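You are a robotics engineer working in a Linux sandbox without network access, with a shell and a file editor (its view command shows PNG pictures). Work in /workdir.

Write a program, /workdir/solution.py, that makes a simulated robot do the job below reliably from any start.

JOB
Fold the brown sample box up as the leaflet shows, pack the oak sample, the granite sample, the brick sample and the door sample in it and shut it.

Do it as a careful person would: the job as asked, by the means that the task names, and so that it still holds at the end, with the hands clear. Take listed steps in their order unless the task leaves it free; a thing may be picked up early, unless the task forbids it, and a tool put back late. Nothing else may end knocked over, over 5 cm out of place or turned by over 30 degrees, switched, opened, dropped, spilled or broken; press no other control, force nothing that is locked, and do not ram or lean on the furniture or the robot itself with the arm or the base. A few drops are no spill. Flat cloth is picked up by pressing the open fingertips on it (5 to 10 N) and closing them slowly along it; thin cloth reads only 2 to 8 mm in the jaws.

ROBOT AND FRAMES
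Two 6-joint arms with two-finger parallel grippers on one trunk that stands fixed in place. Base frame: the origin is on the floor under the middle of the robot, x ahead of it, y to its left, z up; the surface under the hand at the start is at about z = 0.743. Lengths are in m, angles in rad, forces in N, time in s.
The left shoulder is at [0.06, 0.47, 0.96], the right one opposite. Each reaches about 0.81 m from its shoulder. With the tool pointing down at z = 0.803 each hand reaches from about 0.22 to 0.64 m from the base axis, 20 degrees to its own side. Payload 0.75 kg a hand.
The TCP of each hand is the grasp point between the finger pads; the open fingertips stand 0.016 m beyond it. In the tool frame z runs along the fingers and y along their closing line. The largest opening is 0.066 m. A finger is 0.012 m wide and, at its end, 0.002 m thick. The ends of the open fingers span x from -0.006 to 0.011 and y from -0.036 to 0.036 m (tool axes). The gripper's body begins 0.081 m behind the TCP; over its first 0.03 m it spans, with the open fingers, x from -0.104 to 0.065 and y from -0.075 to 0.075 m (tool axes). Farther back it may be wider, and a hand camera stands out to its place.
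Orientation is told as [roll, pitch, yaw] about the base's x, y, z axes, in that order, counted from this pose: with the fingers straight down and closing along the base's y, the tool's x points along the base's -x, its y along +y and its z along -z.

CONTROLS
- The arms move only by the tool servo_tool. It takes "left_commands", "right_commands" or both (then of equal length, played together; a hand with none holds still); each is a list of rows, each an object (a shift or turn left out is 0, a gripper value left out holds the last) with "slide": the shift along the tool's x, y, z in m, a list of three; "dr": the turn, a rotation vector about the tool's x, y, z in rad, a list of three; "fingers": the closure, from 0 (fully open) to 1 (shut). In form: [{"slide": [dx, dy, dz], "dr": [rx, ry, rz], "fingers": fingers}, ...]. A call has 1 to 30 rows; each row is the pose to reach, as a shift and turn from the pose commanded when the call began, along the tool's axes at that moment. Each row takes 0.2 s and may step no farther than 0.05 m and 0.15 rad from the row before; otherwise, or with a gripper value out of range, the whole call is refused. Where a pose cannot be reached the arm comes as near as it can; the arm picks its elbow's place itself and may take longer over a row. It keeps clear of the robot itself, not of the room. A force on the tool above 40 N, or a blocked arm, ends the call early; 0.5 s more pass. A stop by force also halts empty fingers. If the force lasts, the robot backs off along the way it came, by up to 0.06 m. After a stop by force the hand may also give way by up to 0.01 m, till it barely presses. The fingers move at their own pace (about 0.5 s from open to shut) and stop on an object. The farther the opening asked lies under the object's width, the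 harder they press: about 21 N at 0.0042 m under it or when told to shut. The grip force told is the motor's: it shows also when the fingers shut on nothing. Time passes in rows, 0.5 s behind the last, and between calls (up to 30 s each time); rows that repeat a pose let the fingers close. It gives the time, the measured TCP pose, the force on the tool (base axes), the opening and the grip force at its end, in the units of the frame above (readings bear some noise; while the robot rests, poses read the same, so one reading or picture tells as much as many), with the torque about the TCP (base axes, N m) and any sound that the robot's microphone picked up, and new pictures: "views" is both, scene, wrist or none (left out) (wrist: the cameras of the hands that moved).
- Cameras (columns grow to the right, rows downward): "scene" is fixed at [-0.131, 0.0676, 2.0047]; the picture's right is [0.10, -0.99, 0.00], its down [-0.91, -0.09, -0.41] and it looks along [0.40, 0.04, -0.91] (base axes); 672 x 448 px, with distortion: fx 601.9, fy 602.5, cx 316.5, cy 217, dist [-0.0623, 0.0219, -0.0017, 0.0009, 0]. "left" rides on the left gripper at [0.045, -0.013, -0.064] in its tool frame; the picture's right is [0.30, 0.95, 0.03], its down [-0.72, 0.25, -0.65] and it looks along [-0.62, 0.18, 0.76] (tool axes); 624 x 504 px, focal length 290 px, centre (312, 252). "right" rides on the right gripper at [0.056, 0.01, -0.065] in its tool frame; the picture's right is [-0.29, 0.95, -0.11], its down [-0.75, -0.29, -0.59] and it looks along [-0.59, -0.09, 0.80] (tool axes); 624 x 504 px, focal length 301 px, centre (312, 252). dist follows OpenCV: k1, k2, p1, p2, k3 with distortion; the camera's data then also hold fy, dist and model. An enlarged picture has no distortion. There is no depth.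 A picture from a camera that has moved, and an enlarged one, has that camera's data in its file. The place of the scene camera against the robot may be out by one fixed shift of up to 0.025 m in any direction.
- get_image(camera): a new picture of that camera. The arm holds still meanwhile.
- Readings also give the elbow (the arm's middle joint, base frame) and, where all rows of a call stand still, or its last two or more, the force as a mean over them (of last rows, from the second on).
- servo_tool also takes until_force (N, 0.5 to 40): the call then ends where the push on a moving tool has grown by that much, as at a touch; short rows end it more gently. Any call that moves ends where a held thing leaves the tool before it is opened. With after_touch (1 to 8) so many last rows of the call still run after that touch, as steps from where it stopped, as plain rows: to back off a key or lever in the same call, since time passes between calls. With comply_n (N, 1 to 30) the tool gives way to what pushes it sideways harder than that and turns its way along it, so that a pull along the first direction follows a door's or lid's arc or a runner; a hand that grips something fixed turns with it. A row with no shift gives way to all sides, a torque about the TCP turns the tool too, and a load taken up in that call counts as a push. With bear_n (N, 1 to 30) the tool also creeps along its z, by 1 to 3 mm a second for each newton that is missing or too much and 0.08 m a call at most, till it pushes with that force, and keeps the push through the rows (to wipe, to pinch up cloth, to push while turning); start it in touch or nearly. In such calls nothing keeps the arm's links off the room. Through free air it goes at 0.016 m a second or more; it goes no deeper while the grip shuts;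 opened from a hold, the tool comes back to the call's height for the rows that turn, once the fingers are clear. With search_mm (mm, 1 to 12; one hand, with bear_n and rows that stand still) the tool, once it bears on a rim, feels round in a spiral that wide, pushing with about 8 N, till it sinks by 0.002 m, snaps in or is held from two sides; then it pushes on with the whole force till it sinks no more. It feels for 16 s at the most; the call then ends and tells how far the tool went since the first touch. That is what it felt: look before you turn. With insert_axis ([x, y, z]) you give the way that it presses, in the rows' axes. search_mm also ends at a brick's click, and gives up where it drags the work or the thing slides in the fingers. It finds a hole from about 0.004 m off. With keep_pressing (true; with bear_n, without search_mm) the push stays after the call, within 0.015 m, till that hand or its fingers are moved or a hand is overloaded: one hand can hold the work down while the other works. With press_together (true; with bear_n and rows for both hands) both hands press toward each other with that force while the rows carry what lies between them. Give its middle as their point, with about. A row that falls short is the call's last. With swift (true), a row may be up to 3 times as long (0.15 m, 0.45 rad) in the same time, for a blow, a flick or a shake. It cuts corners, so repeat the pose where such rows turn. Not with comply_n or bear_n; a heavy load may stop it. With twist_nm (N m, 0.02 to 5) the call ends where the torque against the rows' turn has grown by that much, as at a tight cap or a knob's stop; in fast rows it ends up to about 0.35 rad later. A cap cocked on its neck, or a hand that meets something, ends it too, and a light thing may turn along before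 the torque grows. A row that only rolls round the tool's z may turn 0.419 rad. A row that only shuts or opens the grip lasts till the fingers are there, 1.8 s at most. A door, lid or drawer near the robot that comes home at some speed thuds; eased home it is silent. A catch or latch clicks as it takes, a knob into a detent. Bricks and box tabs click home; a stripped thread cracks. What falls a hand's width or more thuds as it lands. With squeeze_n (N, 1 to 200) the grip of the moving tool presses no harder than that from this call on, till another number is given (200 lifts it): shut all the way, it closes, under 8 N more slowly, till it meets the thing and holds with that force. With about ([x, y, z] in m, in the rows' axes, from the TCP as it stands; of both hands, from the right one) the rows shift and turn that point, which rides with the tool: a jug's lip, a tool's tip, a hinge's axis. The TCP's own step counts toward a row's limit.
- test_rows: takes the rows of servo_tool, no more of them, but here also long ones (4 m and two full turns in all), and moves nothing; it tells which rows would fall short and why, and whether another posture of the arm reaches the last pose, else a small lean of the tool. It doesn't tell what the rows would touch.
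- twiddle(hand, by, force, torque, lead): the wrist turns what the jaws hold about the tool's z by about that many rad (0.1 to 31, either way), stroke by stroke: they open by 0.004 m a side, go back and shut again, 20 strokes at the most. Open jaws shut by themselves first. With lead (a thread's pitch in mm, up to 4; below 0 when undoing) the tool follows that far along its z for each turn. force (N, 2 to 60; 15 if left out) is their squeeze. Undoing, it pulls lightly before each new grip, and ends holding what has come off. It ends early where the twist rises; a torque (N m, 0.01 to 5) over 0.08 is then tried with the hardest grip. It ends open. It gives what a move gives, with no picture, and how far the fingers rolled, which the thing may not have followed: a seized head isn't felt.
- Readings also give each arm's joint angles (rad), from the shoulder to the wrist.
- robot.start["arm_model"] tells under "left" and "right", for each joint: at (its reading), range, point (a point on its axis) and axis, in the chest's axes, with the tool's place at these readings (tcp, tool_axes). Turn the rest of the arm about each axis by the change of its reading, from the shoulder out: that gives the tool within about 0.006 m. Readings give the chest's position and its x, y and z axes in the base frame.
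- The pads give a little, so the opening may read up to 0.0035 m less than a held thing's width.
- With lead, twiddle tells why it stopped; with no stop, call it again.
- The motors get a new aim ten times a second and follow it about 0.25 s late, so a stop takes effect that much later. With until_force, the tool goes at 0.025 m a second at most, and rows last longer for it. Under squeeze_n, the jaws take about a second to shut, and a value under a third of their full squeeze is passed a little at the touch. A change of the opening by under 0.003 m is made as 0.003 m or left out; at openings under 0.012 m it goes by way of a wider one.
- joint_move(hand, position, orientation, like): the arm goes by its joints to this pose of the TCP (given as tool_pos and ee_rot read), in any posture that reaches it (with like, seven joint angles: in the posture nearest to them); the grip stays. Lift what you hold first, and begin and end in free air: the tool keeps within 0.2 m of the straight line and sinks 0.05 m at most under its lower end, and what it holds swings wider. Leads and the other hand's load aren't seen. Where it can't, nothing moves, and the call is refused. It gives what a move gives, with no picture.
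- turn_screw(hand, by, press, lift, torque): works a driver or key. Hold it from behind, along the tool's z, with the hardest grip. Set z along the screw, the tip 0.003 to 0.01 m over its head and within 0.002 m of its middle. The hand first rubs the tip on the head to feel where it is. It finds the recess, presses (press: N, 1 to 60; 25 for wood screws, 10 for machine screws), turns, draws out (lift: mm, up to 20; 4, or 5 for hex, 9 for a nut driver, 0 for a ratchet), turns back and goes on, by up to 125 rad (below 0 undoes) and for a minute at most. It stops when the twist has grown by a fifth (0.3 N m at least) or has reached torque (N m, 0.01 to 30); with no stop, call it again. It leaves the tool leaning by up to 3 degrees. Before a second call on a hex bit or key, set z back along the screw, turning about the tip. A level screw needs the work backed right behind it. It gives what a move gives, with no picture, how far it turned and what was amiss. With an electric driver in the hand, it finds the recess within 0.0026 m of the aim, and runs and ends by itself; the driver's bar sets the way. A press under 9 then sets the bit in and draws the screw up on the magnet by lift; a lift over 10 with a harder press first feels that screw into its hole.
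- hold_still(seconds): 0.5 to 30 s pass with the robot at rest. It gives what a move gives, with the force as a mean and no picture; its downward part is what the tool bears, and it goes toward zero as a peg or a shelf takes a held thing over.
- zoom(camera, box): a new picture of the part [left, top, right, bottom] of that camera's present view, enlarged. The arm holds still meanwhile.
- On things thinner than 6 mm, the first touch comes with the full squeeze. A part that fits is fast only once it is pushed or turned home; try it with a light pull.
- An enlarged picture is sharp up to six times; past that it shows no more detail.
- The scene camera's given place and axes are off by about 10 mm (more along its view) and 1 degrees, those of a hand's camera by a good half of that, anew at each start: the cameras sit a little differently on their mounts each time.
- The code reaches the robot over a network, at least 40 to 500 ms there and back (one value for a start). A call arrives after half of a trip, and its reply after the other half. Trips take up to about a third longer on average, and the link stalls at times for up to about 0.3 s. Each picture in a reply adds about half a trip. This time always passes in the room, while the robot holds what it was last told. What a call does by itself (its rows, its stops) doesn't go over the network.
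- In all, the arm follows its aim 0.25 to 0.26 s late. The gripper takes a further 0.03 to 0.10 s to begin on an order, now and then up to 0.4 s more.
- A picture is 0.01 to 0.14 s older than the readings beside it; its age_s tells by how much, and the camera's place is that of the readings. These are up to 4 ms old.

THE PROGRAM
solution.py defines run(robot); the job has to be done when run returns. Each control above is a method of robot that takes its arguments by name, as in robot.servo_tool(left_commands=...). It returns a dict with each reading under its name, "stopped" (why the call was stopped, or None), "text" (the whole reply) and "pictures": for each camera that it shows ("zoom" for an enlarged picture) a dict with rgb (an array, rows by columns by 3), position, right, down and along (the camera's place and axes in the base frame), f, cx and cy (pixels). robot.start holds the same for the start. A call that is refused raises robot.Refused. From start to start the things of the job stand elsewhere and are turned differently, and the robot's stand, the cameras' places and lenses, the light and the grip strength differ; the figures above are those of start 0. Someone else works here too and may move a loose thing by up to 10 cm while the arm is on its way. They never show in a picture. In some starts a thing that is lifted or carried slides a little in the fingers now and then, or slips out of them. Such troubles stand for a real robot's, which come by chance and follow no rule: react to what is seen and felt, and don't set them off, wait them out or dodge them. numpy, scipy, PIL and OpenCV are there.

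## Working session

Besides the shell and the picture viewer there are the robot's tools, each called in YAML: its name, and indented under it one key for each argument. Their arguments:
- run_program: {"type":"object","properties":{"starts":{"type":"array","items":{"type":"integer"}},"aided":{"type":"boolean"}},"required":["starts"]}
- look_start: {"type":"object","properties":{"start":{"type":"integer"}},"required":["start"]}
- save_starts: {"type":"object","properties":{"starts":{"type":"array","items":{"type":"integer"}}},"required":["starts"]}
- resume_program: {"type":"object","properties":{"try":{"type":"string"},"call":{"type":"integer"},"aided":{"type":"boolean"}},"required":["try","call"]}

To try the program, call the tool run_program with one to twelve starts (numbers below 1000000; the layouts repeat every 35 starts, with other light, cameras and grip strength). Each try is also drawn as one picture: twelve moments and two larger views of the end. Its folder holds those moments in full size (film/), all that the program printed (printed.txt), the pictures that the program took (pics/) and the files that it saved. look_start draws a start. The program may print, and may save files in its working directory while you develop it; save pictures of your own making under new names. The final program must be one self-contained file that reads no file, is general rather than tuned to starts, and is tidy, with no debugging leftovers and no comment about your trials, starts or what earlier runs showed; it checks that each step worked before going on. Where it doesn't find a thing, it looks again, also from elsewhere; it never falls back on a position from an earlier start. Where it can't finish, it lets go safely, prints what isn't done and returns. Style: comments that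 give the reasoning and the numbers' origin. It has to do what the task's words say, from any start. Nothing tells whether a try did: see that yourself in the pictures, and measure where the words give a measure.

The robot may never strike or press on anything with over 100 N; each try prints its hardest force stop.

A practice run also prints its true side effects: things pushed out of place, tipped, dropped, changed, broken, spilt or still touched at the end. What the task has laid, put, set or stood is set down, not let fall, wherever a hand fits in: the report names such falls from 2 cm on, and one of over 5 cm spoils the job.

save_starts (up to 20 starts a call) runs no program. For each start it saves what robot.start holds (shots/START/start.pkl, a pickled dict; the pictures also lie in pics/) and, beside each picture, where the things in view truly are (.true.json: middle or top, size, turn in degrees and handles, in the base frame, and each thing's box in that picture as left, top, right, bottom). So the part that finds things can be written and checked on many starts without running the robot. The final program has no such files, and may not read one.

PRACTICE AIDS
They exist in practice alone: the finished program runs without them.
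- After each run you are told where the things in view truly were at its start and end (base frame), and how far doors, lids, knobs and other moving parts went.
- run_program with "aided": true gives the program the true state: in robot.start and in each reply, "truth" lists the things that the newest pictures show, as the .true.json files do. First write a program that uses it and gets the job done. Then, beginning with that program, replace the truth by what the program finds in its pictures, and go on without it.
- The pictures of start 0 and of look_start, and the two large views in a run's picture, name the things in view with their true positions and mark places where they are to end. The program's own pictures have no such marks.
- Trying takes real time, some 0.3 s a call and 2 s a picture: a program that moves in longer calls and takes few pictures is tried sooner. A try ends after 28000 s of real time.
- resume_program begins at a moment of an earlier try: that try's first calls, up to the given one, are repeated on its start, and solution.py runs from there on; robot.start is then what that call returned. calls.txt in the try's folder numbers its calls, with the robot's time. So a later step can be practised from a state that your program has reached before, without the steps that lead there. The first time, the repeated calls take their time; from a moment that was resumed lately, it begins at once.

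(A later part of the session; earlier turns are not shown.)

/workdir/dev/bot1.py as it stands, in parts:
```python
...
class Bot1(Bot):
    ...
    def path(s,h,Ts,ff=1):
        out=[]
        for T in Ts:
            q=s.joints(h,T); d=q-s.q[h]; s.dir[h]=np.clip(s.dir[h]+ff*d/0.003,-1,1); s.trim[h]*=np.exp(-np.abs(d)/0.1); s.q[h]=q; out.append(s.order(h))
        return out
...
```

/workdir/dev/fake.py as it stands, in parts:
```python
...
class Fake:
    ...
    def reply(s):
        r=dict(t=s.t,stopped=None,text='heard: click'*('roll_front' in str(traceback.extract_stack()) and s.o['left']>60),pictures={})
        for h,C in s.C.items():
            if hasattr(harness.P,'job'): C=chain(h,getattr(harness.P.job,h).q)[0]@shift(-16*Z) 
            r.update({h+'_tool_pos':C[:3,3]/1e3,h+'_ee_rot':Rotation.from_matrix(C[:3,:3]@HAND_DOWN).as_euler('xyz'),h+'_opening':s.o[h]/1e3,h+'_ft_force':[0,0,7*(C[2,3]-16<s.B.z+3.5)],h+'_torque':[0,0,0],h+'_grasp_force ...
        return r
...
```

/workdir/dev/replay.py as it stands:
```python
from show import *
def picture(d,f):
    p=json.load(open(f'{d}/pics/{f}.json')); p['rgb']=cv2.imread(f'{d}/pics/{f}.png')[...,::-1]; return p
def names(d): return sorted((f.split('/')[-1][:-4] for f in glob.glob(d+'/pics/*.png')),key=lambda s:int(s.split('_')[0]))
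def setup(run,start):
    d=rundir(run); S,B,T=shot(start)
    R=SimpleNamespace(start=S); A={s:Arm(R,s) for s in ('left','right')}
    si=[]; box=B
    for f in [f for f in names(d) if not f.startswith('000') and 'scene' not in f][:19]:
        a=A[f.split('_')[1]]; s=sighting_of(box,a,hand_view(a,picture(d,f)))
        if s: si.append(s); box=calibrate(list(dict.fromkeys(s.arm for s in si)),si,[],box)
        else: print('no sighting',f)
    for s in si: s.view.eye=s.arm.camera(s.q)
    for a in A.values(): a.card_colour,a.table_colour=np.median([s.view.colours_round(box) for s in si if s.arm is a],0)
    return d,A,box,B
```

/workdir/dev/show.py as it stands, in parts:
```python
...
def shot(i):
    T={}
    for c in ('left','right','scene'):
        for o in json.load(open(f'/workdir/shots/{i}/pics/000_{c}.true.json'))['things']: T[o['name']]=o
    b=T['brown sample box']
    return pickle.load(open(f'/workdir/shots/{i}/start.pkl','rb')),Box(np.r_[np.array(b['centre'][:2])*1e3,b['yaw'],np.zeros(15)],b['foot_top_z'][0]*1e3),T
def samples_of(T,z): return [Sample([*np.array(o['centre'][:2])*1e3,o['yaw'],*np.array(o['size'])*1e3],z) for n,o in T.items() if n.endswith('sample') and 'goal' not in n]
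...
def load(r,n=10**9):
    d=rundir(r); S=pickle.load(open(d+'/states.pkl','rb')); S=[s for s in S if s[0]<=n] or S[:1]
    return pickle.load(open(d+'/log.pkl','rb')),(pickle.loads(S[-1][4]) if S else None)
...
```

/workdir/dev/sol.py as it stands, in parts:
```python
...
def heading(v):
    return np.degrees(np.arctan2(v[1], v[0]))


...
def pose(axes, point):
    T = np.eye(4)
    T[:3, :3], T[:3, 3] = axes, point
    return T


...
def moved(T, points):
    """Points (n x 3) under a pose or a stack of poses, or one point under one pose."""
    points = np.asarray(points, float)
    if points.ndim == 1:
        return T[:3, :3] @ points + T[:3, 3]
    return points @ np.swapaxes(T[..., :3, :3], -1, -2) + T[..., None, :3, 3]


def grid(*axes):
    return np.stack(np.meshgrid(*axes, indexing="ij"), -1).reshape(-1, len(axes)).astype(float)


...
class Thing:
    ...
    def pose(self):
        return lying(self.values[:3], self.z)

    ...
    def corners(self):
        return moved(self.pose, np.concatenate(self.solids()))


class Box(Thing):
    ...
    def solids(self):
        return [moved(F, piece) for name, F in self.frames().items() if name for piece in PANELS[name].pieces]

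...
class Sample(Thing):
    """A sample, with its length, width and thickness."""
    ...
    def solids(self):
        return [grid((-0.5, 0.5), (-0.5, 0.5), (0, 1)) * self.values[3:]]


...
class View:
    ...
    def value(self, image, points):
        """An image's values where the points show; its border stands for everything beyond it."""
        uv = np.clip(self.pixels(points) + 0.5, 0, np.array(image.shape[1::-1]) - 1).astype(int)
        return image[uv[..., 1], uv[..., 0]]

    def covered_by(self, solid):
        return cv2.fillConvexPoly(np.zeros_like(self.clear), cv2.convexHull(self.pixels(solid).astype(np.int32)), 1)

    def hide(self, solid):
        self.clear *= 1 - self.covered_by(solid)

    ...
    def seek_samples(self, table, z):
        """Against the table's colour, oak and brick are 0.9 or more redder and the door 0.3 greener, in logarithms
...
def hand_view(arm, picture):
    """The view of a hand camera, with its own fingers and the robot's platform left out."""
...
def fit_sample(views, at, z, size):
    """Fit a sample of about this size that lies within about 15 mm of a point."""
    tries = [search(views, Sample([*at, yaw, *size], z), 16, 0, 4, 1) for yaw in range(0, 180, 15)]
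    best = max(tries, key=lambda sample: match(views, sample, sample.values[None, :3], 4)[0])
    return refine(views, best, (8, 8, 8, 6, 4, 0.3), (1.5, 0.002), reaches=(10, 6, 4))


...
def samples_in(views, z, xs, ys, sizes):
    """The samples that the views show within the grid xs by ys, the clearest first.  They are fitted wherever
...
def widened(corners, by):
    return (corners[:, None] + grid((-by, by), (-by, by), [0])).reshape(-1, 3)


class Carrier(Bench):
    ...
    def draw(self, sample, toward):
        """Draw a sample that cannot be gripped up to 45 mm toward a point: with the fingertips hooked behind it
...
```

```bash
cd /workdir && sed -n 60,203p src/p4_vision.py; cat src/p5_finding.py
```

```text
    def colours_round(self, box):
        """The colours of the card and of the table: the warmest and the coldest that are common near the box."""
        around = moved(box.pose, grid(range(-180, 181, 10), range(-220, 341, 10), [CARD]))
        around = around[self.value(self.clear, around) > 0]
        if len(around) < 100:
            raise Setback("the box is out of sight")
        colours = self.value(self.rgb, around)[np.argsort(self.value(warmth(self.rgb), around))]
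        return [np.median(colours[int(a * len(colours)):int(b * len(colours))], 0)
                for a, b in ((0.8, 0.9), (0.02, 0.1))]

    def seek_card(self, card):
        """Card is told by its warmth, which floor, paper and table lack by 0.1 to 0.3.  In shade, where it is lit by
        other card, it is warmer still, by 0.035 at half the light; that sets it off from the dark, reddish floor."""
        expected = warmth(card) + 0.035 * np.clip(np.log2(card.sum() / self.rgb.sum(-1)), 0, 1)
        self.evidence = np.clip((warmth(self.rgb) - expected + 0.085) / 0.05, -1, 1) * self.clear

    def seek_samples(self, table, z):
        """Against the table's colour, oak and brick are 0.9 or more redder and the door 0.3 greener, in logarithms
        of the channels' ratios.  The grey granite is told by its speckles, which are under 6 mm wide."""
        def disc(mm):
            size = 2 * int(mm * self.lens["f"] / (self.eye[2, 3] - z) / 2) + 1
            return cv2.getStructuringElement(cv2.MORPH_ELLIPSE, (size, size))

        tint, light = np.log(self.rgb / table), np.log(self.rgb.sum(-1) + 200)  # The 200 tame the grain in shadow.
        speckle = cv2.morphologyEx(light, cv2.MORPH_CLOSE, disc(6)) - cv2.morphologyEx(light, cv2.MORPH_OPEN, disc(6))
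        unlike = np.maximum.reduce([tint @ (1, 0, -1) / 0.6, tint @ (-0.5, 1, -0.5) / 0.18, speckle / 0.11])
        unlike = cv2.morphologyEx(unlike.astype(np.float32) * self.clear, cv2.MORPH_CLOSE, disc(12))
        self.evidence = np.clip(2.5 * (unlike - 1), -1, 1) * self.clear


class Outline:
    """Points on the outline that a thing shows to a camera, each bound to the edge on which it lies."""

    def __init__(self, view, thing, spacing):
        solids, eye = thing.solids(), moved(inv(thing.pose), view.eye[:3, 3])
        corners = np.concatenate(solids)
        # The thing is cast from the camera on the table, which works for corners behind the lens as well.
        cast = eye[:2] + (corners[:, :2] - eye[:2]) * (eye[2] / np.maximum(eye[2] - corners[:, 2:], 5))
        covered, first, found = np.zeros((1600, 1600), np.uint8), 0, []
        for solid in solids:
            hull = first + cv2.convexHull(cast[first:first + len(solid)].astype(np.float32), returnPoints=False)[:, 0]
            cv2.fillConvexPoly(covered, np.round(cast[hull] + 800).astype(np.int32), 1)
            for a, b in zip(hull, np.roll(hull, -1)):
                n = int(min(norm(corners[b] - corners[a]), norm(cast[b] - cast[a])) / spacing + 0.3)
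                found += [(a, b, (k + 0.5) / n) for k in range(n)]
            first += len(solid)
        a, b, share = np.array(found).T
        a, b, share = a.astype(int), b.astype(int), share[:, None]
        outward = unit(cast[b] - cast[a]) @ [[0, -1], [1, 0]]
        free = np.ones(len(a), bool)
        for gap in (1.8, 5):  # The slits between panels are narrower than 5 mm and do not count.
            x, y = np.clip(cast[a] + share * (cast[b] - cast[a]) + gap * outward + 800.5, 0, 1599).astype(int).T
            free &= covered[y, x] == 0
        self.a, self.b, self.share = a[free], b[free], share[free]
        self.outward = np.pad(outward[free], ((0, 0), (0, 1)))

    def points(self, thing):
        corners = np.concatenate(thing.solids())
        return corners[self.a] + self.share * (corners[self.b] - corners[self.a])


def match(views, thing, places, margin):
    """For each place, the length of outline that has the thing inside and none of it outside, at this margin,
    less the length of which that is not so."""
    total = np.zeros(len(places))
    for view in views:
        outline = Outline(view, thing, 1.5 * margin)
        points, step = outline.points(thing), margin * outline.outward
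        for k in range(0, len(places), 2000):
            T = lying(places[k:k + 2000], thing.z)
            inside, outside = (view.value(view.evidence, moved(T, points + d)) for d in (-step, step))
            total[k:k + 2000] += 1.5 * margin * np.minimum(inside, -outside).sum(1)
    return total


def search(views, thing, reach, swing, step, turn_step):
    """The thing at its best place within reach (mm) and swing (degrees) of its present one."""
    def both_ways(most, by):
        return by * np.arange(-round(most / by), round(most / by) + 1)

    places = thing.values[:3] + grid(both_ways(reach, step), both_ways(reach, step), both_ways(swing, turn_step))
    return thing.changed(np.r_[places[match(views, thing, places, step).argmax()], thing.values[3:]])


def edges_near(view, points, outward, reach):
    """Where the evidence falls off within reach (pixels) of each outline point: the pixel, the edge's normal, and
    whether the point is in sight and whether an edge was found."""
    at = view.pixels(points)
    along = unit(view.pixels(points + 0.1 * np.cross(Z, outward)) - at)
    normal = view.pixels(points + 0.1 * outward) - at
    normal = unit(normal - along * (normal * along).sum(1, keepdims=True))
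    steps = np.arange(-reach - 3, reach + 3.1, 0.5)
    line = at[:, None] + steps[:, None] * normal[:, None]
    profile, clear = (ndimage.map_coordinates(image, [line[..., 1], line[..., 0]], order=1)
                      for image in (view.evidence, view.clear))
    fall = np.minimum(profile[:, :-12], -profile[:, 12:])
    crosses = (profile[:, 6:-6] > 0) & (profile[:, 7:-5] <= 0)
    best = (fall * crosses * (1 - 0.5 * (steps[6:-6] / reach) ** 2)).argmax(1)
    each = np.arange(len(best))
    before, after = profile[each, best + 6], profile[each, best + 7]
    offset = steps[best + 6] + 0.5 * np.clip(before / np.maximum(before - after, 1e-6), 0, 1)
    in_sight = clear[:, len(steps) // 2 - 6:len(steps) // 2 + 7].min(1) > 0.5
    return at + offset[:, None] * normal, normal, in_sight, in_sight & ((fall * crosses)[each, best] > 0.25)


Fit = namedtuple("Fit", "thing eyes information points share")


def refine(views, thing, freedom, eye_freedom, reaches=(12, 8, 5, 3)):
    """Fit the thing's values and the cameras' poses to the edges in the pictures.  The freedoms tell how far
    each may well be off.  The result tells how many outline points, and which share of them, lie on an edge."""
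    n, eyes = len(thing.values), [view.eye for view in views]
    sigma = np.maximum(np.r_[freedom, np.tile(np.repeat(eye_freedom, 3), len(views))], 1e-6)
    x = np.zeros(len(sigma))
    for reach in reaches:
        now = thing.changed(thing.values + x[:n])
        varied = [now.changed(now.values + 0.01 * e) for e in np.eye(n)]
        slopes, misses, sighted = [], [], 0
        for k, view in enumerate(views):
            own = slice(n + 6 * k, n + 6 * k + 6)
            view.eye = eyes[k] @ nudge(x[own])
            outline = Outline(view, now, 4)
            points = moved(now.pose, outline.points(now))
            edge, normal, in_sight, found = edges_near(view, points, outline.outward @ now.pose[:3, :3].T, reach)
            at, slope = view.pixels(points), np.zeros((len(points), len(x)))
            for j, other in enumerate(varied):
                slope[:, j] = ((view.pixels(moved(other.pose, outline.points(other))) - at) * normal).sum(1) / 0.01
            for j, e in enumerate(np.eye(6)):
                view.eye = eyes[k] @ nudge(x[own] + 1e-4 * e)
                slope[:, own.start + j] = ((view.pixels(points) - at) * normal).sum(1) / 1e-4
            view.eye = eyes[k]
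            slopes.append(slope[found])
            misses.append(((edge - at) * normal).sum(1)[found])
            sighted += in_sight.sum()
        J, miss, step = np.concatenate(slopes), np.concatenate(misses), np.zeros(len(x))
        for scale in np.geomspace(reach, max(0.8, reach / 6), 6):  # Edges of other things lose their weight.
            weight = 1 / (1 + ((miss - J @ step) / scale) ** 2) ** 2
            information = J.T @ (J * weight[:, None]) + np.diag(sigma ** -2)
            step = np.linalg.solve(information, J.T @ (weight * miss) - x / sigma ** 2)
        x += step
    good = int((abs(miss - J @ step) < 1.5).sum())
    return Fit(thing.changed(thing.values + x[:n]), [eye @ nudge(v) for eye, v in zip(eyes, x[n:].reshape(-1, 6))],
               information, good, good / max(sighted, 1))
def hand_view(arm, picture):
    """The view of a hand camera, with its own fingers and the robot's platform left out."""
    q = posture(arm.side, camera_pose(picture) @ inv(arm.mount))
    view = View(picture, arm.camera(q))
    for side in (-1, 1):
        view.hide(moved(arm.true(q), (FINGER + arm.opening() / 2 * Y) * (1, side, 1)))
    view.hide_platform()
    return view


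# A hand camera's view of the flat blank: the joint readings, the camera's pose in the blank's frame as the
# picture alone tells it, and the matrix that weighs an error of that pose.
Sighting = namedtuple("Sighting", "arm q view eye weight")


def sighting_of(blank, arm, view):
    """Readings may be 6 degrees off, which is some 50 mm on the table, so the blank is first searched for."""
    view.seek_card(view.colours_round(blank)[0])
    near = search([view], search([view], blank, 80, 12, 8, 3), 12, 4, 3, 1)
    fit = refine([view], near, 0 * near.values, (30, 0.1), reaches=(24, 16, 12, 8, 5, 3))
    if fit.points * fit.share < 50 or fit.share < 0.55:
        return None
    # However well the picture fits, the arm's model is good to about 0.5 mm and 0.002 rad only.
    doubt = inv(fit.information[-6:, -6:]) + np.diag(np.repeat((0.5, 0.002), 3)) ** 2
    q = posture(arm.side, camera_pose(view.lens) @ inv(arm.mount))
    return Sighting(arm, q, view, inv(fit.thing.pose) @ fit.eyes[0], np.linalg.cholesky(inv(doubt)).T)


def calibrate(arms, sightings, touches, blank):
    """Set the arms' errors so that all sightings agree on one place of the blank, and return it at that place.
    Those that do not agree are struck out.  Touches are joint readings of the first arm with its fingertips on
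    the blank."""
    def misfit(x):
        for arm, error in zip(arms, x[4:].reshape(len(arms), -1)):
            arm.error = error
        off = [inv(lying(x[:3], x[3]) @ s.eye) @ s.arm.camera(s.q) for s in sightings]
        seen = [s.weight @ np.r_[E[:3, 3], cv2.Rodrigues(E[:3, :3])[0][:, 0]] for s, E in zip(sightings, off)]
        felt = [(arms[0].true(q)[2, 3] - x[3] - CARD) / 0.3 for q in touches]
        return np.concatenate(seen + [felt, x[4:] / size[4:]])

    size = np.r_[20, 20, 2, 20, np.tile(Arm.ERROR_SIZE, len(arms))]
    x = np.concatenate([blank.values[:3], [blank.z]] + [arm.error for arm in arms])
    x = least_squares(misfit, x, x_scale=size, loss="soft_l1", f_scale=3, ftol=1e-3, max_nfev=40).x
    off = abs(misfit(x))[:6 * len(sightings)]
    if off.max() > 9:  # Good sightings of a blank that lies still agree to some 5 times their doubt.
        del sightings[off.argmax() // 6]
        return calibrate(arms, sightings, touches, blank)
    return Box(np.r_[x[:3], blank.values[3:]], x[3])


def contrast(view, part):
    """The length of a panel's outline that shows as a change of shade, less some for that which does not."""
    outline = Outline(view, part, 3)
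    sides = [moved(part.pose, outline.points(part) + d * outline.outward) for d in (-1.5, 1.5)]
    change = norm(np.log(view.value(view.rgb, sides[0]) / view.value(view.rgb, sides[1])), axis=1)
    return 3 * (np.minimum(change / 0.25, 1) - 0.45) @ view.value(view.clear, sides[1])


def measure(views, box, unsure, reach, swing):
    """Fit the box to the views.  One unsure crease may be at any angle; several are near their given ones."""
    def agreement(other, name):
        return (match(views, other, other.values[None, :3], 2.5)[0]
                + sum(contrast(view, other.part(name)) for view in views))

    def fitted(other, reaches):
        # Any folded crease may have given a little, but a new angle is taken only if it shows to 1 degree.
        fit = refine(views, other, np.r_[5, 5, 2, 6 * (abs(other.values[3:]) > 3)], (1, 0.003), reaches)
        unclear = np.diag(inv(fit.information))[3:len(other.values)] > 1
        fit.thing.values[3:][unclear] = other.values[3:][unclear]
        return fit

    box = search(views, box, reach, swing, 7 + reach / 40, 2 + swing / 30)
    for near in (len(unsure) > 1, True):
        rough = fitted(search(views, box, 15, 4, 2.5, 0.8), (20, 10, 4))
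        box = rough.thing
        for name in unsure:
            least = -12 if name.endswith("ear") else 0
            angles = np.maximum(box[name] + np.arange(-8, 8.1), least) if near else np.arange(least, 130, 3)
            box = max((box.folded({name: angle}) for angle in angles), key=lambda other: agreement(other, name))
    fine = fitted(box, (4, 3))
    return fine if fine.share > rough.share - 0.1 else rough  # Contrast can draw a panel to another one's edge.


def in_place(view, box):
    """The share of the box's outline in sight that is within 7 mm of where it should be."""
    outline = Outline(view, box, 4)
    inside, outside = (view.value(view.evidence, moved(box.pose, outline.points(box) + d * outline.outward))
                       for d in (-7, 7))
    return (np.sum((inside > 0) & (outside < 0)) + 5) / (np.count_nonzero(inside * outside) + 5)


def lid_rise(views, box):
    """By how many degrees a nearly shut lid rises toward the front.  That hardly shows in the outline, so it is
    the angle at which the print on the lid agrees best between two views, a shift of up to 8 mm aside."""
    def print_in(view, points):
        shade = np.log(view.value(view.rgb[..., 0], points))
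        clear = cv2.erode(view.value(view.clear, points), np.ones((9, 9)))
        return clear * np.clip(cv2.GaussianBlur(shade, (0, 0), 1) - cv2.GaussianBlur(shade, (0, 0), 3), -0.1, 0.1)

    def agreement(rise):
        points = moved(box.pose @ box.folded({"back wall": 89, "lid": 91 - rise}).frames()["lid"], on_lid)
        first, second = (print_in(view, points) for view in views[-2:])
        return cv2.matchTemplate(first, second[8:-8, 8:-8], cv2.TM_CCORR_NORMED).max()

    on_lid = grid(range(-85, 85), range(142, 282), [0]).reshape(170, 140, 3)
    return max(range(-8, 36), key=agreement)


def find_leaflet(views, z):
    """The leaflet is where its white margins, its four dark brown drawings and the table before it agree best
    with the pictures.  Its points are given as (up the sheet, to the left)."""
    white = np.r_[grid([7], range(-195, 196, 30)), grid(range(30, 291, 37), (-199, 199)),
                  grid((20, 50, 85, 182), (-180, -60, 92))]
    brown = np.concatenate([at + grid((-12, 12), (-20, 20)) for at in ((58, 148), (52, 24), (50, -124), (215, 148))])
    sheet = np.r_[white, brown] @ [unit(np.array([LEAFLET_BACK, 0, LEAFLET_UP])), Y]
    points = np.r_[sheet, grid([-9], range(-195, 196, 30), [0])]
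    pattern = np.arange(len(points)) < len(white)

    def agreement(places):
        # However the pictures are exposed, paper is by far the brightest in blue, so that is correlated.  The
        # cube keeps a partial fit, one drawing to the side, from counting for much.
        at, total = moved(lying(places, z), points), 0
        for view in views:
            seen, blue = view.value(view.clear, at), view.value(view.rgb[..., 2], at)
            count = seen.sum(1, keepdims=True) + 1e-6
            a, b = (seen * (x - (seen * x).sum(1, keepdims=True) / count) for x in (blue, pattern))
            total += count[:, 0] * ((a * b).sum(1) / (norm(a, axis=1) * norm(b, axis=1) + 50)) ** 3
        return total

    places = grid(range(380, 850, 15), range(-100, 600, 15), range(-45, 46, 5))
    for step in (6, 2, 0):
        score = np.concatenate([agreement(part) for part in np.array_split(places, 10)])
        places = places[score.argmax()] + step * grid(range(-3, 4), range(-3, 4), np.arange(-3, 4) / 3)
    return Leaflet(places[0], z), score.max() / len(points)


def fit_sample(views, at, z, size):
    """Fit a sample of about this size that lies within about 15 mm of a point."""
    tries = [search(views, Sample([*at, yaw, *size], z), 16, 0, 4, 1) for yaw in range(0, 180, 15)]
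    best = max(tries, key=lambda sample: match(views, sample, sample.values[None, :3], 4)[0])
    return refine(views, best, (8, 8, 8, 6, 4, 0.3), (1.5, 0.002), reaches=(10, 6, 4))


def is_sample(fit):
    """The samples' sizes differ by up to a fifth from the usual ones, their thickness by up to a third."""
    unusual = abs(np.sort(fit.thing.values[3:])[::-1] / Sample.USUAL - 1)
    return fit.points >= 25 and fit.share > 0.55 and all(unusual < (0.22, 0.22, 0.33))


def samples_in(views, z, xs, ys, sizes):
    """The samples that the views show within the grid xs by ys, the clearest first.  They are fitted wherever
    something of a sample's size has bare ground round it."""
    spots = grid(xs, ys, [z + 10])[:, None]
    inside, ring = (np.array([(*polar(radius, a), 0) for a in range(0, 360, 30)]) for radius in (15, 58))
    score, seen = 0, 0.5
    for view in views:
        score += np.minimum(view.value(view.evidence, spots + inside).mean(1),
                            0.3 - view.value(view.evidence, spots + ring).mean(1))
        seen += view.value(view.clear, spots + inside).mean(1)
    score, found = score / seen, []
    for _ in range(8):
        if score.max() < 0.45:
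            break
        at = spots[score.argmax(), 0, :2]
        score[norm(spots[:, 0, :2] - at, axis=1) < 45] = 0
        fit = max((fit_sample(views, at, z, size) for size in sizes), key=lambda fit: fit.share)
        if is_sample(fit) and all(norm(fit.thing.values[:2] - other.values[:2]) > 35 for other in found):
            found.append(fit.thing)
    return found


def find_in_tray(views, box, sample):
    """The sample at the place in the tray where the rim of its top shows best, and the share of the rim that shows.
    Colour is no guide in the tray's deep shadows, but across a rim the light changes by 30 % or more."""
    rim = np.r_[grid((-1, 1), np.linspace(-0.8, 0.8, 5), [0]), grid(np.linspace(-0.85, 0.85, 7), (-1, 1), [0])]
    places = grid(range(-72, 73, 4), range(-52, 53, 4), range(0, 180, 9))
    for margin, keep in ((4, 60), (2.5, 10), (1.5, 1)):
        T = box.pose @ lying(places, CARD + sample.values[5])
        inside, outside = (moved(T, rim * sample.values[3:] / 2 + d * np.trunc(rim)) for d in (-margin, margin))
        share = 0
        for view in views:
            change = norm(np.log(view.value(view.rgb, inside) / view.value(view.rgb, outside)), axis=-1)
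            share += (np.clip(change / 0.2 - 0.6, 0, 1) * view.value(view.clear, inside)).mean(1) / len(views)
        best = places[np.argsort(-share)[:keep]]
        places = (best[:, None] + margin / 2.5 * grid((-1, 0, 1), (-1, 0, 1), (-2, 0, 2))).reshape(-1, 3)
    at = moved(box.pose, (*best[0, :2], CARD))
    return Sample(np.r_[at[:2], box.values[2] + best[0, 2], sample.values[3:]], at[2]), share.max()
```

save_starts:
  starts: [123,133]

```text
shots/123: start.pkl, pics/000_scene.true.json, pics/000_right.true.json, pics/000_left.true.json
shots/133: start.pkl, pics/000_scene.true.json, pics/000_right.true.json, pics/000_left.true.json
```

```bash
cd /workdir && cat > dev/d.py <<'EOF'
from replay import *
d,A,box,B=setup('084_start123',123)
print(box.values[:3],box.z,B.values[:3],B.z)
S,_,T=shot(123)
ims=[]; a=A['right']; V=[]
for f in ['099_right','102_right','106_right','110_right','112_right','116_right']:
    v=hand_view(a,picture(d,f)); v.seek_samples(a.table_colour,box.z); V.append(v)
    ims.append(draw(v,*samples_of(T,B.z)))
cv2.imwrite('tmp/o.png',np.vstack([np.hstack(ims[:3]),np.hstack(ims[3:])]))
for s in samples_in(V,box.z,range(180,760,8),range(-380,420,8),[Sample.USUAL]): print(s.values)
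for s in samples_of(T,B.z): print('true',s.values)
f=fit_sample(V,(219,-158),box.z,Sample.USUAL); print(f.thing.values,f.points,f.share)
pickle.dump((d,A,box,B),open('tmp/s123.pkl','wb'))
EOF
./py dev/d.py
```

```text
[295.5 171.8  -9.1] 742.2244803275537 [289. 169.  -8.] 743.0
[ 454.6 -121.   118.4   64.7   42.6   20.6]
[339.7 -95.5  45.7  69.2  45.5  20.4]
[ 404.1 -234.   137.6   66.3   45.4   20.4]
true [ 448. -122.  119.   66.   42.   24.]
true [ 219. -158. -102.   65.   45.   19.]
true [ 334.  -98. -133.   68.   44.   20.]
true [ 399. -235.  139.   67.   46.   17.]
[ 200.9 -159.4    6.    67.4   44.5   20.5] 14 0.1794871794871795
```

View /workdir/tmp/o.png

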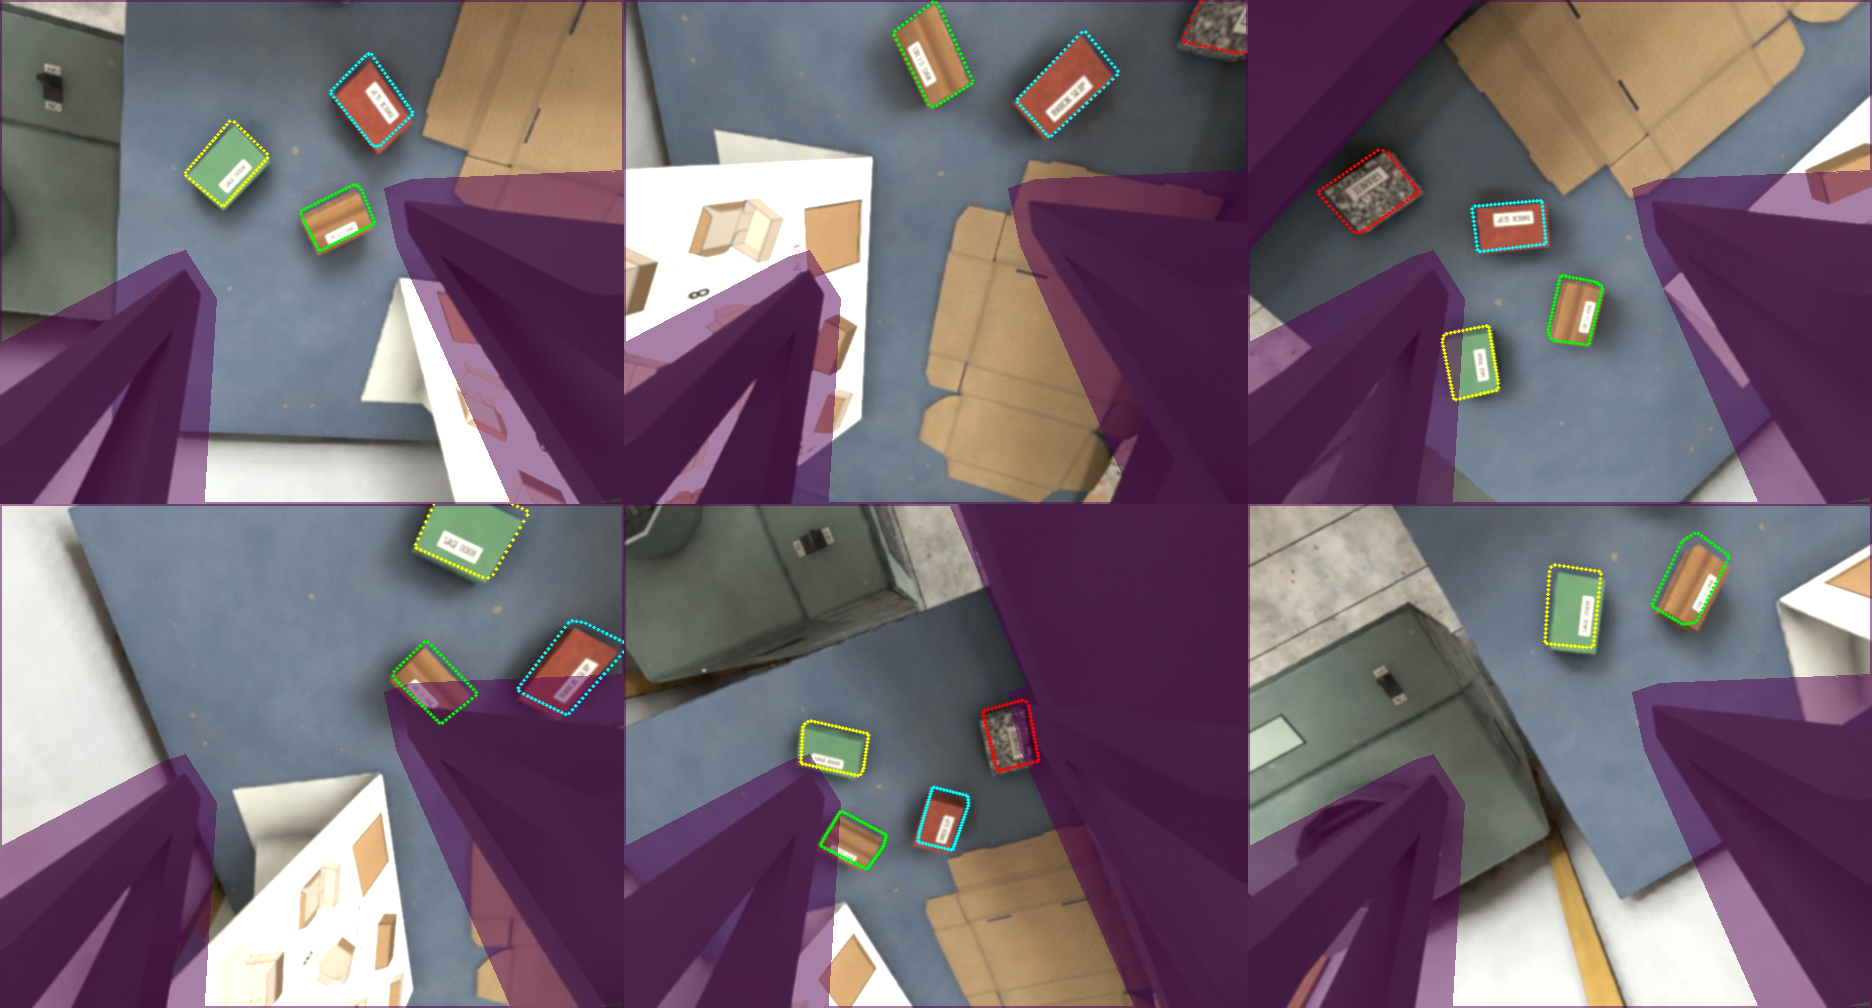

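```bash
cd /workdir && cat > dev/d.py <<'EOF'
from replay import *
d,A,box,B=pickle.load(open('tmp/s123.pkl','rb'))
S,_,T=shot(123)
ims=[]; a=A['right']; V=[]; print(a.table_colour)
for f in ['102_right','106_right','112_right']:
    v=hand_view(a,picture(d,f)); v.seek_samples(a.table_colour,box.z); V.append(v)
    tint=np.log(v.rgb/a.table_colour)
    g=lambda x:np.dstack([np.clip(127*x,0,255).astype(np.uint8)]*3)
    ims.append(np.hstack([draw(v,*samples_of(T,B.z),ev=True),g(tint@(1,0,-1)/0.6),g(tint@(-.5,1,-.5)/.18)]))
    if f=='106_right':
        for p in [(200,-100),(200,-220),(260,-160),(300,-200),(400,-170),(180,-100),(219,-158)]:
            c=v.value(cv2.blur(v.rgb,(7,7)),np.array([*p,box.z])); t=np.log(c/a.table_colour); print(p,c,'%.2f %.2f'%(t@(1,0,-1),t@(-.5,1,-.5)))
cv2.imwrite('tmp/o.png',cv2.resize(np.vstack(ims),None,fx=.7,fy=.7))
EOF
./py dev/d.py
```

```text
[ 87.3  98.5 109.8]
(200, -100) [38.2 39.3 39.7] 0.19 0.00
(200, -220) [42.5 45.8 49.2] 0.08 -0.01
(260, -160) [52.5 56.  59.6] 0.10 -0.00
(300, -200) [65.8 67.3 68.6] 0.19 -0.00
(400, -170) [ 89.9  98.8 109.7] 0.03 -0.01
(180, -100) [33.5 35.8 36.8] 0.13 0.01
(219, -158) [87.3 78.8 70.6] 0.44 -0.00
```

View /workdir/tmp/o.png

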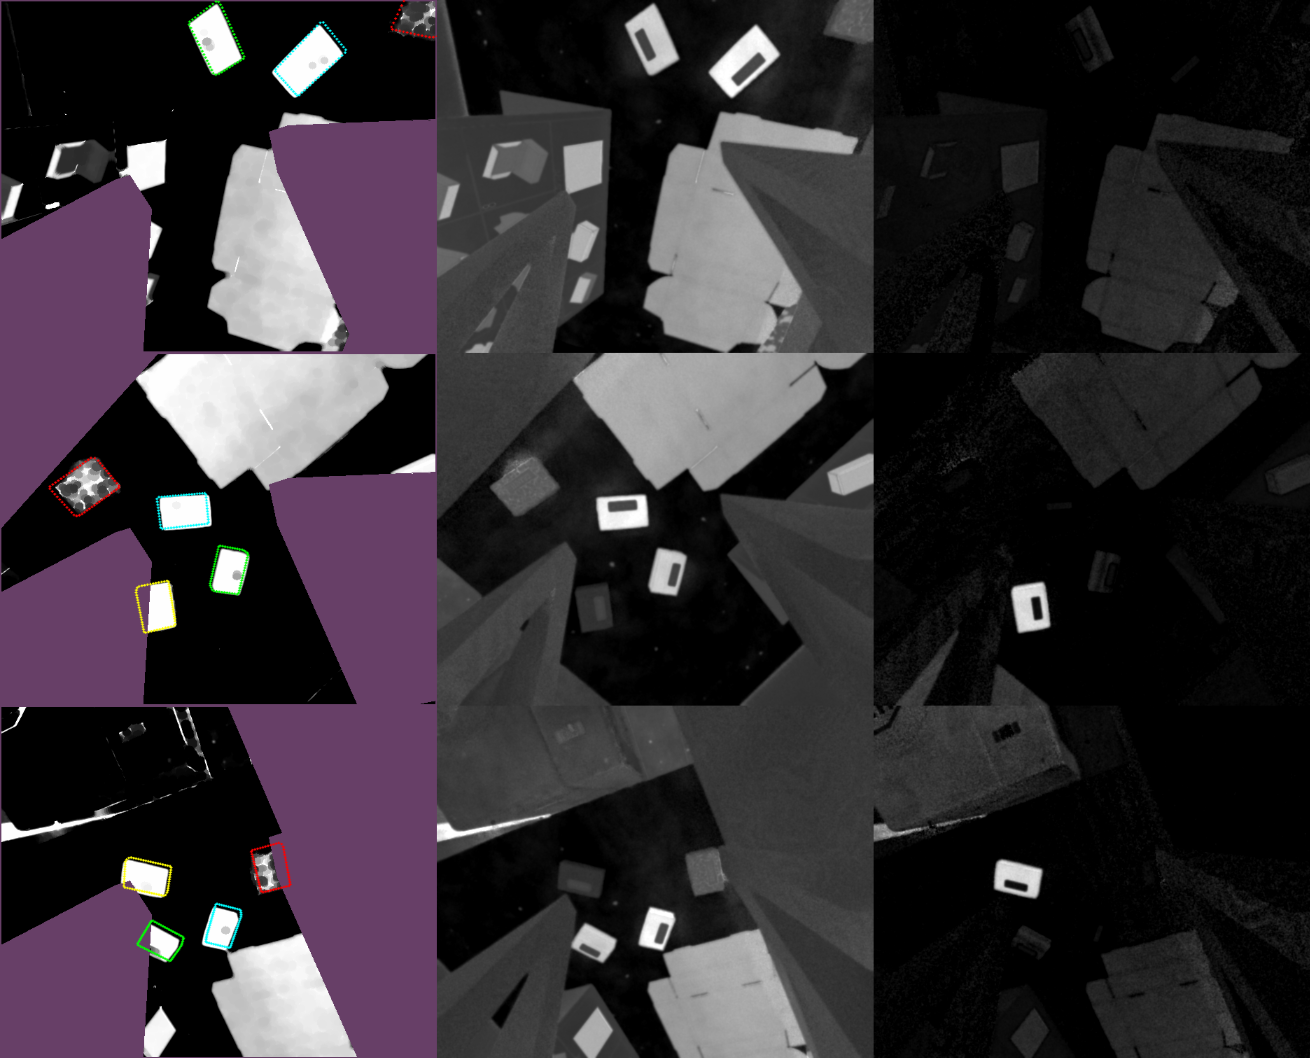

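save_starts:
  starts: [32,33,34,105,107,110,113,116,120,135]

```text
shots/32: start.pkl, pics/000_scene.true.json, pics/000_right.true.json, pics/000_left.true.json
shots/33: start.pkl, pics/000_scene.true.json, pics/000_right.true.json, pics/000_left.true.json
shots/34: start.pkl, pics/000_scene.true.json, pics/000_right.true.json, pics/000_left.true.json
shots/105: start.pkl, pics/000_scene.true.json, pics/000_right.true.json, pics/000_left.true.json
shots/107: start.pkl, pics/000_scene.true.json, pics/000_right.true.json, pics/000_left.true.json
shots/110: start.pkl, pics/000_scene.true.json, pics/000_right.true.json, pics/000_left.true.json
shots/113: start.pkl, pics/000_scene.true.json, pics/000_right.true.json, pics/000_left.true.json
shots/116: start.pkl, pics/000_scene.true.json, pics/000_right.true.json, pics/000_left.true.json
shots/120: start.pkl, pics/000_scene.true.json, pics/000_right.true.json, pics/000_left.true.json
shots/135: start.pkl, pics/000_scene.true.json, pics/000_right.true.json, pics/000_left.true.json
```

```bash
cd /workdir && ls shots | sort -n | tr '\n' ' '; echo; ls runs | tail -90 | tr '\n' ' '; nproc; free -g | head -2
```

```text
0 1 2 3 4 5 6 7 8 9 10 11 12 13 14 15 16 17 18 19 20 21 22 23 24 25 26 27 28 29 30 31 32 33 34 105 107 110 113 116 120 123 133 135 
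074_start5 074_start7 075_start0 075_start1 075_start10 075_start12 075_start15 075_start16 075_start18 075_start5 076_start10 076_start12 076_start15 076_start18 076_start2 076_start3 076_start4 076_start5 076_start6 076_start8 077_start10 077_start11 077_start12 077_start13 077_start14 077_start15 077_start17 077_start18 077_start19 077_start5 077_start7 077_start9 078_start35 078_start36 078_start37 078_start38 078_start39 078_start40 078_start41 078_start42 078_start43 078_start49 078_start50 078_start51 079_start39 079_start40 079_start42 079_start44 079_start45 079_start46 079_start47 079_start49 079_start52 079_start53 080_start20 080_start21 080_start22 080_start23 080_start24 080_start25 080_start26 080_start27 080_start28 080_start29 080_start30 080_start31 083_start30 083_start48 083_start54 083_start55 083_start60 083_start62 083_start63 083_start65 083_start70 083_start73 083_start75 083_start78 084_start105 084_start107 084_start110 084_start113 084_start116 084_start120 084_start123 084_start133 084_start135 084_start32 084_start33 084_start34 2
               total        used        free      shared  buff/cache   available
Mem:               3           0           3           0           0           3
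```

```bash
cd /workdir && cat > dev/prep.py <<'EOF'
from replay import *
import os
os.makedirs('tmp/cal',exist_ok=True)
runs=sorted(glob.glob('runs/080_*')+glob.glob('runs/084_*'))[int(sys.argv[1])::2]
for r in runs:
    r=r.split('/')[1]; st=int(r.split('start')[1])
    if os.path.exists(f'tmp/cal/{r}.pkl'): continue
    try:
        d,A,box,B=setup(r,st)
        for a in A.values():
            a.robot=None; a.reply={k:v for k,v in a.reply.items() if k!='pictures'}
        pickle.dump((d,A,box,B),open(f'tmp/cal/{r}.pkl','wb')); print(r,box.values[:3]-B.values[:3],box.z-B.z,flush=True)
    except Exception as e: print(r,'fail',e)
EOF
export OMP_NUM_THREADS=1 OPENBLAS_NUM_THREADS=1; (python3 dev/prep.py 0 > tmp/p0.txt 2>&1 &  python3 dev/prep.py 1 > tmp/p1.txt 2>&1; wait); cat tmp/p0.txt tmp/p1.txt
```

```text
no sighting 031_left
080_start20 [ 0.1 -0.   0.3] -0.018898017650599286
no sighting 030_left
080_start22 [0.5 1.7 0.2] 4.34221000790842
080_start24 [ 0.5 -0.  -0.3] 0.1822794755067889
080_start26 [-3.1 -3.5  0.1] 0.8953249965175019
no sighting 025_left
080_start28 [-5.9  2.9 -0.4] 2.339659080443653
080_start30 [-0.4 -1.7 -0.4] -2.170992862850767
no sighting 024_left
084_start105 [ 3.1 -2.5 -0.4] 2.1106776440917656
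084_start110 [ 5.9 -3.2 -0.5] -1.2219391395406092
084_start116 [-3.8  5.4  0.4] 1.1004276522796772
084_start123 [ 6.5  2.8 -1.1] -0.7755345516602574
084_start135 [ 0.  -2.  -0.4] -1.1122745432847978
084_start33 [ 1.9 -0.5  0.4] -1.0930358257352282
080_start21 [ 5.7 -1.5 -0.1] -0.9595339326907606
080_start23 [ 2.5 -3.1 -1.1] 3.2418236850388666
no sighting 032_left
080_start25 [-7.9  3.5  0.3] 1.095281301396085
080_start27 [ 1.5 -1.4  0. ] 3.7726431465847554
080_start29 [ 0.8  2.3 -0.5] 2.5173619834245073
080_start31 [ 1.3  0.1 -1. ] 2.347092256183714
no sighting 021_left
no sighting 024_left
no sighting 074_left
084_start107 [-3.1  0.5  0.3] 2.6019532752346777
084_start113 [ 0.1  5.2 -0.4] 2.619472419650151
084_start120 [ 6.1 -0.6  0.1] -1.9480083197236127
084_start133 [-5.   4.2 -0.3] 1.112417839538466
084_start32 [ 5.6 -1.8 -0.1] 0.20195770137456748
084_start34 [ 9.5  0.9 -0.4] 1.4897636544226316
```

```bash
cd /workdir && cat > dev/sdata.py <<'EOF'
from replay import *
def cases(part=None):
    fs=sorted(glob.glob('tmp/cal/*.pkl'))
    for f in (fs if part is None else fs[part::2]):
        d,A,box,B=pickle.load(open(f,'rb')); st=int(f.split('start')[1][:-4]); S,_,T=shot(st)
        ns=[n for n in names(d) if not n.startswith('000') and 'scene' not in n]
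        # the first right pictures after the right hand's calibration and the left hand's last sightings
        k=next(i for i,n in enumerate(ns) if 'right' in n); k=next(i for i in range(k,len(ns)) if 'left' in ns[i])
        k=next((i for i in range(k,len(ns)) if 'right' in ns[i]),None)
        if k is None: continue
        use=[n for n in ns[k:k+3] if 'right' in n]
        M=box.pose@inv(B.pose); sm={}
        for (n,o),s in zip([(n,o) for n,o in T.items() if n.endswith('sample') and 'goal' not in n],samples_of(T,B.z)):
            P=M@s.pose; sm[n.split()[0]]=Sample([*P[:2,3],heading(P[:2,0]),*s.values[3:]],box.z)
        a=A['right']; V=[hand_view(a,picture(d,n)) for n in use]
        for v in V:
            for solid in box.solids(): v.hide(moved(box.pose,widened(solid,4)))
        yield st,a,box,V,sm,T
def feats(v,table,z):
    def disc(mm):
        size = 2 * int(mm * v.lens["f"] / (v.eye[2, 3] - z) / 2) + 1
        return cv2.getStructuringElement(cv2.MORPH_ELLIPSE, (size, size))
    tint, light = np.log(v.rgb / table), np.log(v.rgb.sum(-1) + 200)
    sp = cv2.morphologyEx(light, cv2.MORPH_CLOSE, disc(6)) - cv2.morphologyEx(light, cv2.MORPH_OPEN, disc(6))
    return (tint@(1,0,-1)).astype(np.float32),(tint@(-.5,1,-.5)).astype(np.float32),sp,disc,tint
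EOF
cat > dev/d.py <<'EOF'
from sdata import *
np.set_printoptions(precision=2)
for st,a,box,V,sm,T in cases():
    if 'granite' not in sm: print(st,'no truth'); continue
    g=sm['granite']; I=[];O=[]
    for v in V:
        red,gr,sp,disc,tint=feats(v,a.table_colour,box.z); spc=cv2.morphologyEx(sp,cv2.MORPH_CLOSE,disc(12))
        F=np.dstack([red,spc,tint.mean(-1)])
        top=moved(g.pose,grid((-.4,.4),(-.38,.38),[1])*g.values[3:])
        I.append(F[(v.covered_by(top)*v.clear)>0])
        m=0; k=1
        for s in sm.values(): m=np.maximum(m,v.covered_by(widened(s.corners(),18))); k=k*(1-v.covered_by(widened(s.corners(),6)))
        O.append(F[(m*k*v.clear)>0])
    I,O=np.concatenate(I),np.concatenate(O)
    if len(I): print('%3d'%st,g.values[:2].round(),'in red',np.percentile(I[:,0],[10,50]),'sp',np.percentile(I[:,1],[10,50]),'L %.2f'%np.median(I[:,2]),'| out red',np.percentile(O[:,0],[50,95,99]),'sp',np.percentile(O[:,1],[50,95,99]))
EOF
./py dev/d.py
```

```text
 20 [554.  32.] in red [0.36 0.38] sp [0.13 0.18] L 0.33 | out red [0.02 0.12 0.18] sp [0.01 0.02 0.04]
 21 [ 296. -107.] in red [0.31 0.35] sp [0.14 0.24] L 0.13 | out red [0.04 0.19 0.22] sp [0.01 0.01 0.02]
 22 [ 341. -172.] in red [0.32 0.35] sp [0.14 0.2 ] L 0.09 | out red [0.04 0.15 0.32] sp [0.02 0.02 0.04]
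 23 [478. -79.] in red [0.12 0.28] sp [0.27 0.33] L 0.46 | out red [-0.02  0.08  0.12] sp [0.01 0.01 0.02]
 24 [ 475. -175.] in red [0.25 0.26] sp [0.15 0.22] L 0.43 | out red [0.03 0.14 0.24] sp [0.02 0.02 0.03]
 25 [ 399. -286.] in red [0.26 0.28] sp [0.17 0.27] L 0.31 | out red [0.02 0.1  0.15] sp [0.02 0.03 0.04]
 26 [ 402. -225.] in red [0.27 0.31] sp [0.21 0.27] L 0.44 | out red [0.01 0.09 0.13] sp [0.01 0.01 0.01]
 27 [ 542. -175.] in red [0.3  0.32] sp [0.14 0.16] L 0.49 | out red [0.04 0.2  0.25] sp [0.01 0.01 0.01]
 28 [562. 100.] in red [0.21 0.26] sp [0.24 0.28] L 0.26 | out red [0.01 0.08 0.11] sp [0.02 0.03 0.08]
 29 [ 324. -184.] in red [0.29 0.31] sp [0.2  0.32] L 0.35 | out red [0.01 0.1  0.14] sp [0.01 0.02 0.03]
 30 [478. -79.] in red [0.28 0.29] sp [0.2  0.26] L 0.45 | out red [0.02 0.12 0.17] sp [0.01 0.02 0.02]
 31 [467.  40.] in red [0.26 0.29] sp [0.16 0.21] L 0.16 | out red [0.01 0.16 0.25] sp [0.02 0.03 0.05]
105 [397. -42.] in red [0.18 0.26] sp [0.17 0.24] L 0.33 | out red [0.01 0.09 0.12] sp [0.01 0.02 0.03]
107 [317. -41.] in red [0.3  0.31] sp [0.16 0.23] L -0.09 | out red [0.04 0.12 0.15] sp [0.   0.01 0.01]
110 [483.  -1.] in red [0.32 0.34] sp [0.14 0.19] L 0.50 | out red [0.01 0.15 0.26] sp [0.   0.01 0.03]
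113 [424. -59.] in red [0.28 0.29] sp [0.18 0.26] L 0.23 | out red [0.02 0.09 0.12] sp [0.02 0.02 0.03]
116 [ 424. -224.] in red [0.24 0.26] sp [0.19 0.25] L 0.33 | out red [0.01 0.07 0.09] sp [0.   0.01 0.01]
120 [ 566. -146.] in red [0.3  0.34] sp [0.23 0.29] L 0.27 | out red [0.01 0.23 0.32] sp [0.01 0.02 0.02]
123 [ 219. -154.] in red [0.42 0.44] sp [0.06 0.1 ] L -0.28 | out red [0.08 0.17 0.21] sp [0.01 0.01 0.02]
133 [563. 102.] in red [0.33 0.34] sp [0.26 0.32] L 0.17 | out red [0.01 0.1  0.14] sp [0.01 0.02 0.05]
135 [478. -79.] in red [0.3  0.31] sp [0.16 0.22] L 0.39 | out red [0.03 0.16 0.26] sp [0.02 0.02 0.03]
 32 [ 424. -260.] in red [0.24 0.25] sp [0.13 0.19] L 0.29 | out red [0.02 0.12 0.23] sp [0.01 0.02 0.02]
 33 [ 334. -169.] in red [0.25 0.27] sp [0.09 0.15] L 0.25 | out red [0.02 0.1  0.13] sp [0.   0.01 0.01]
 34 [511. -76.] in red [0.26 0.27] sp [0.18 0.27] L 0.20 | out red [0.   0.11 0.16] sp [0.01 0.01 0.01]
```

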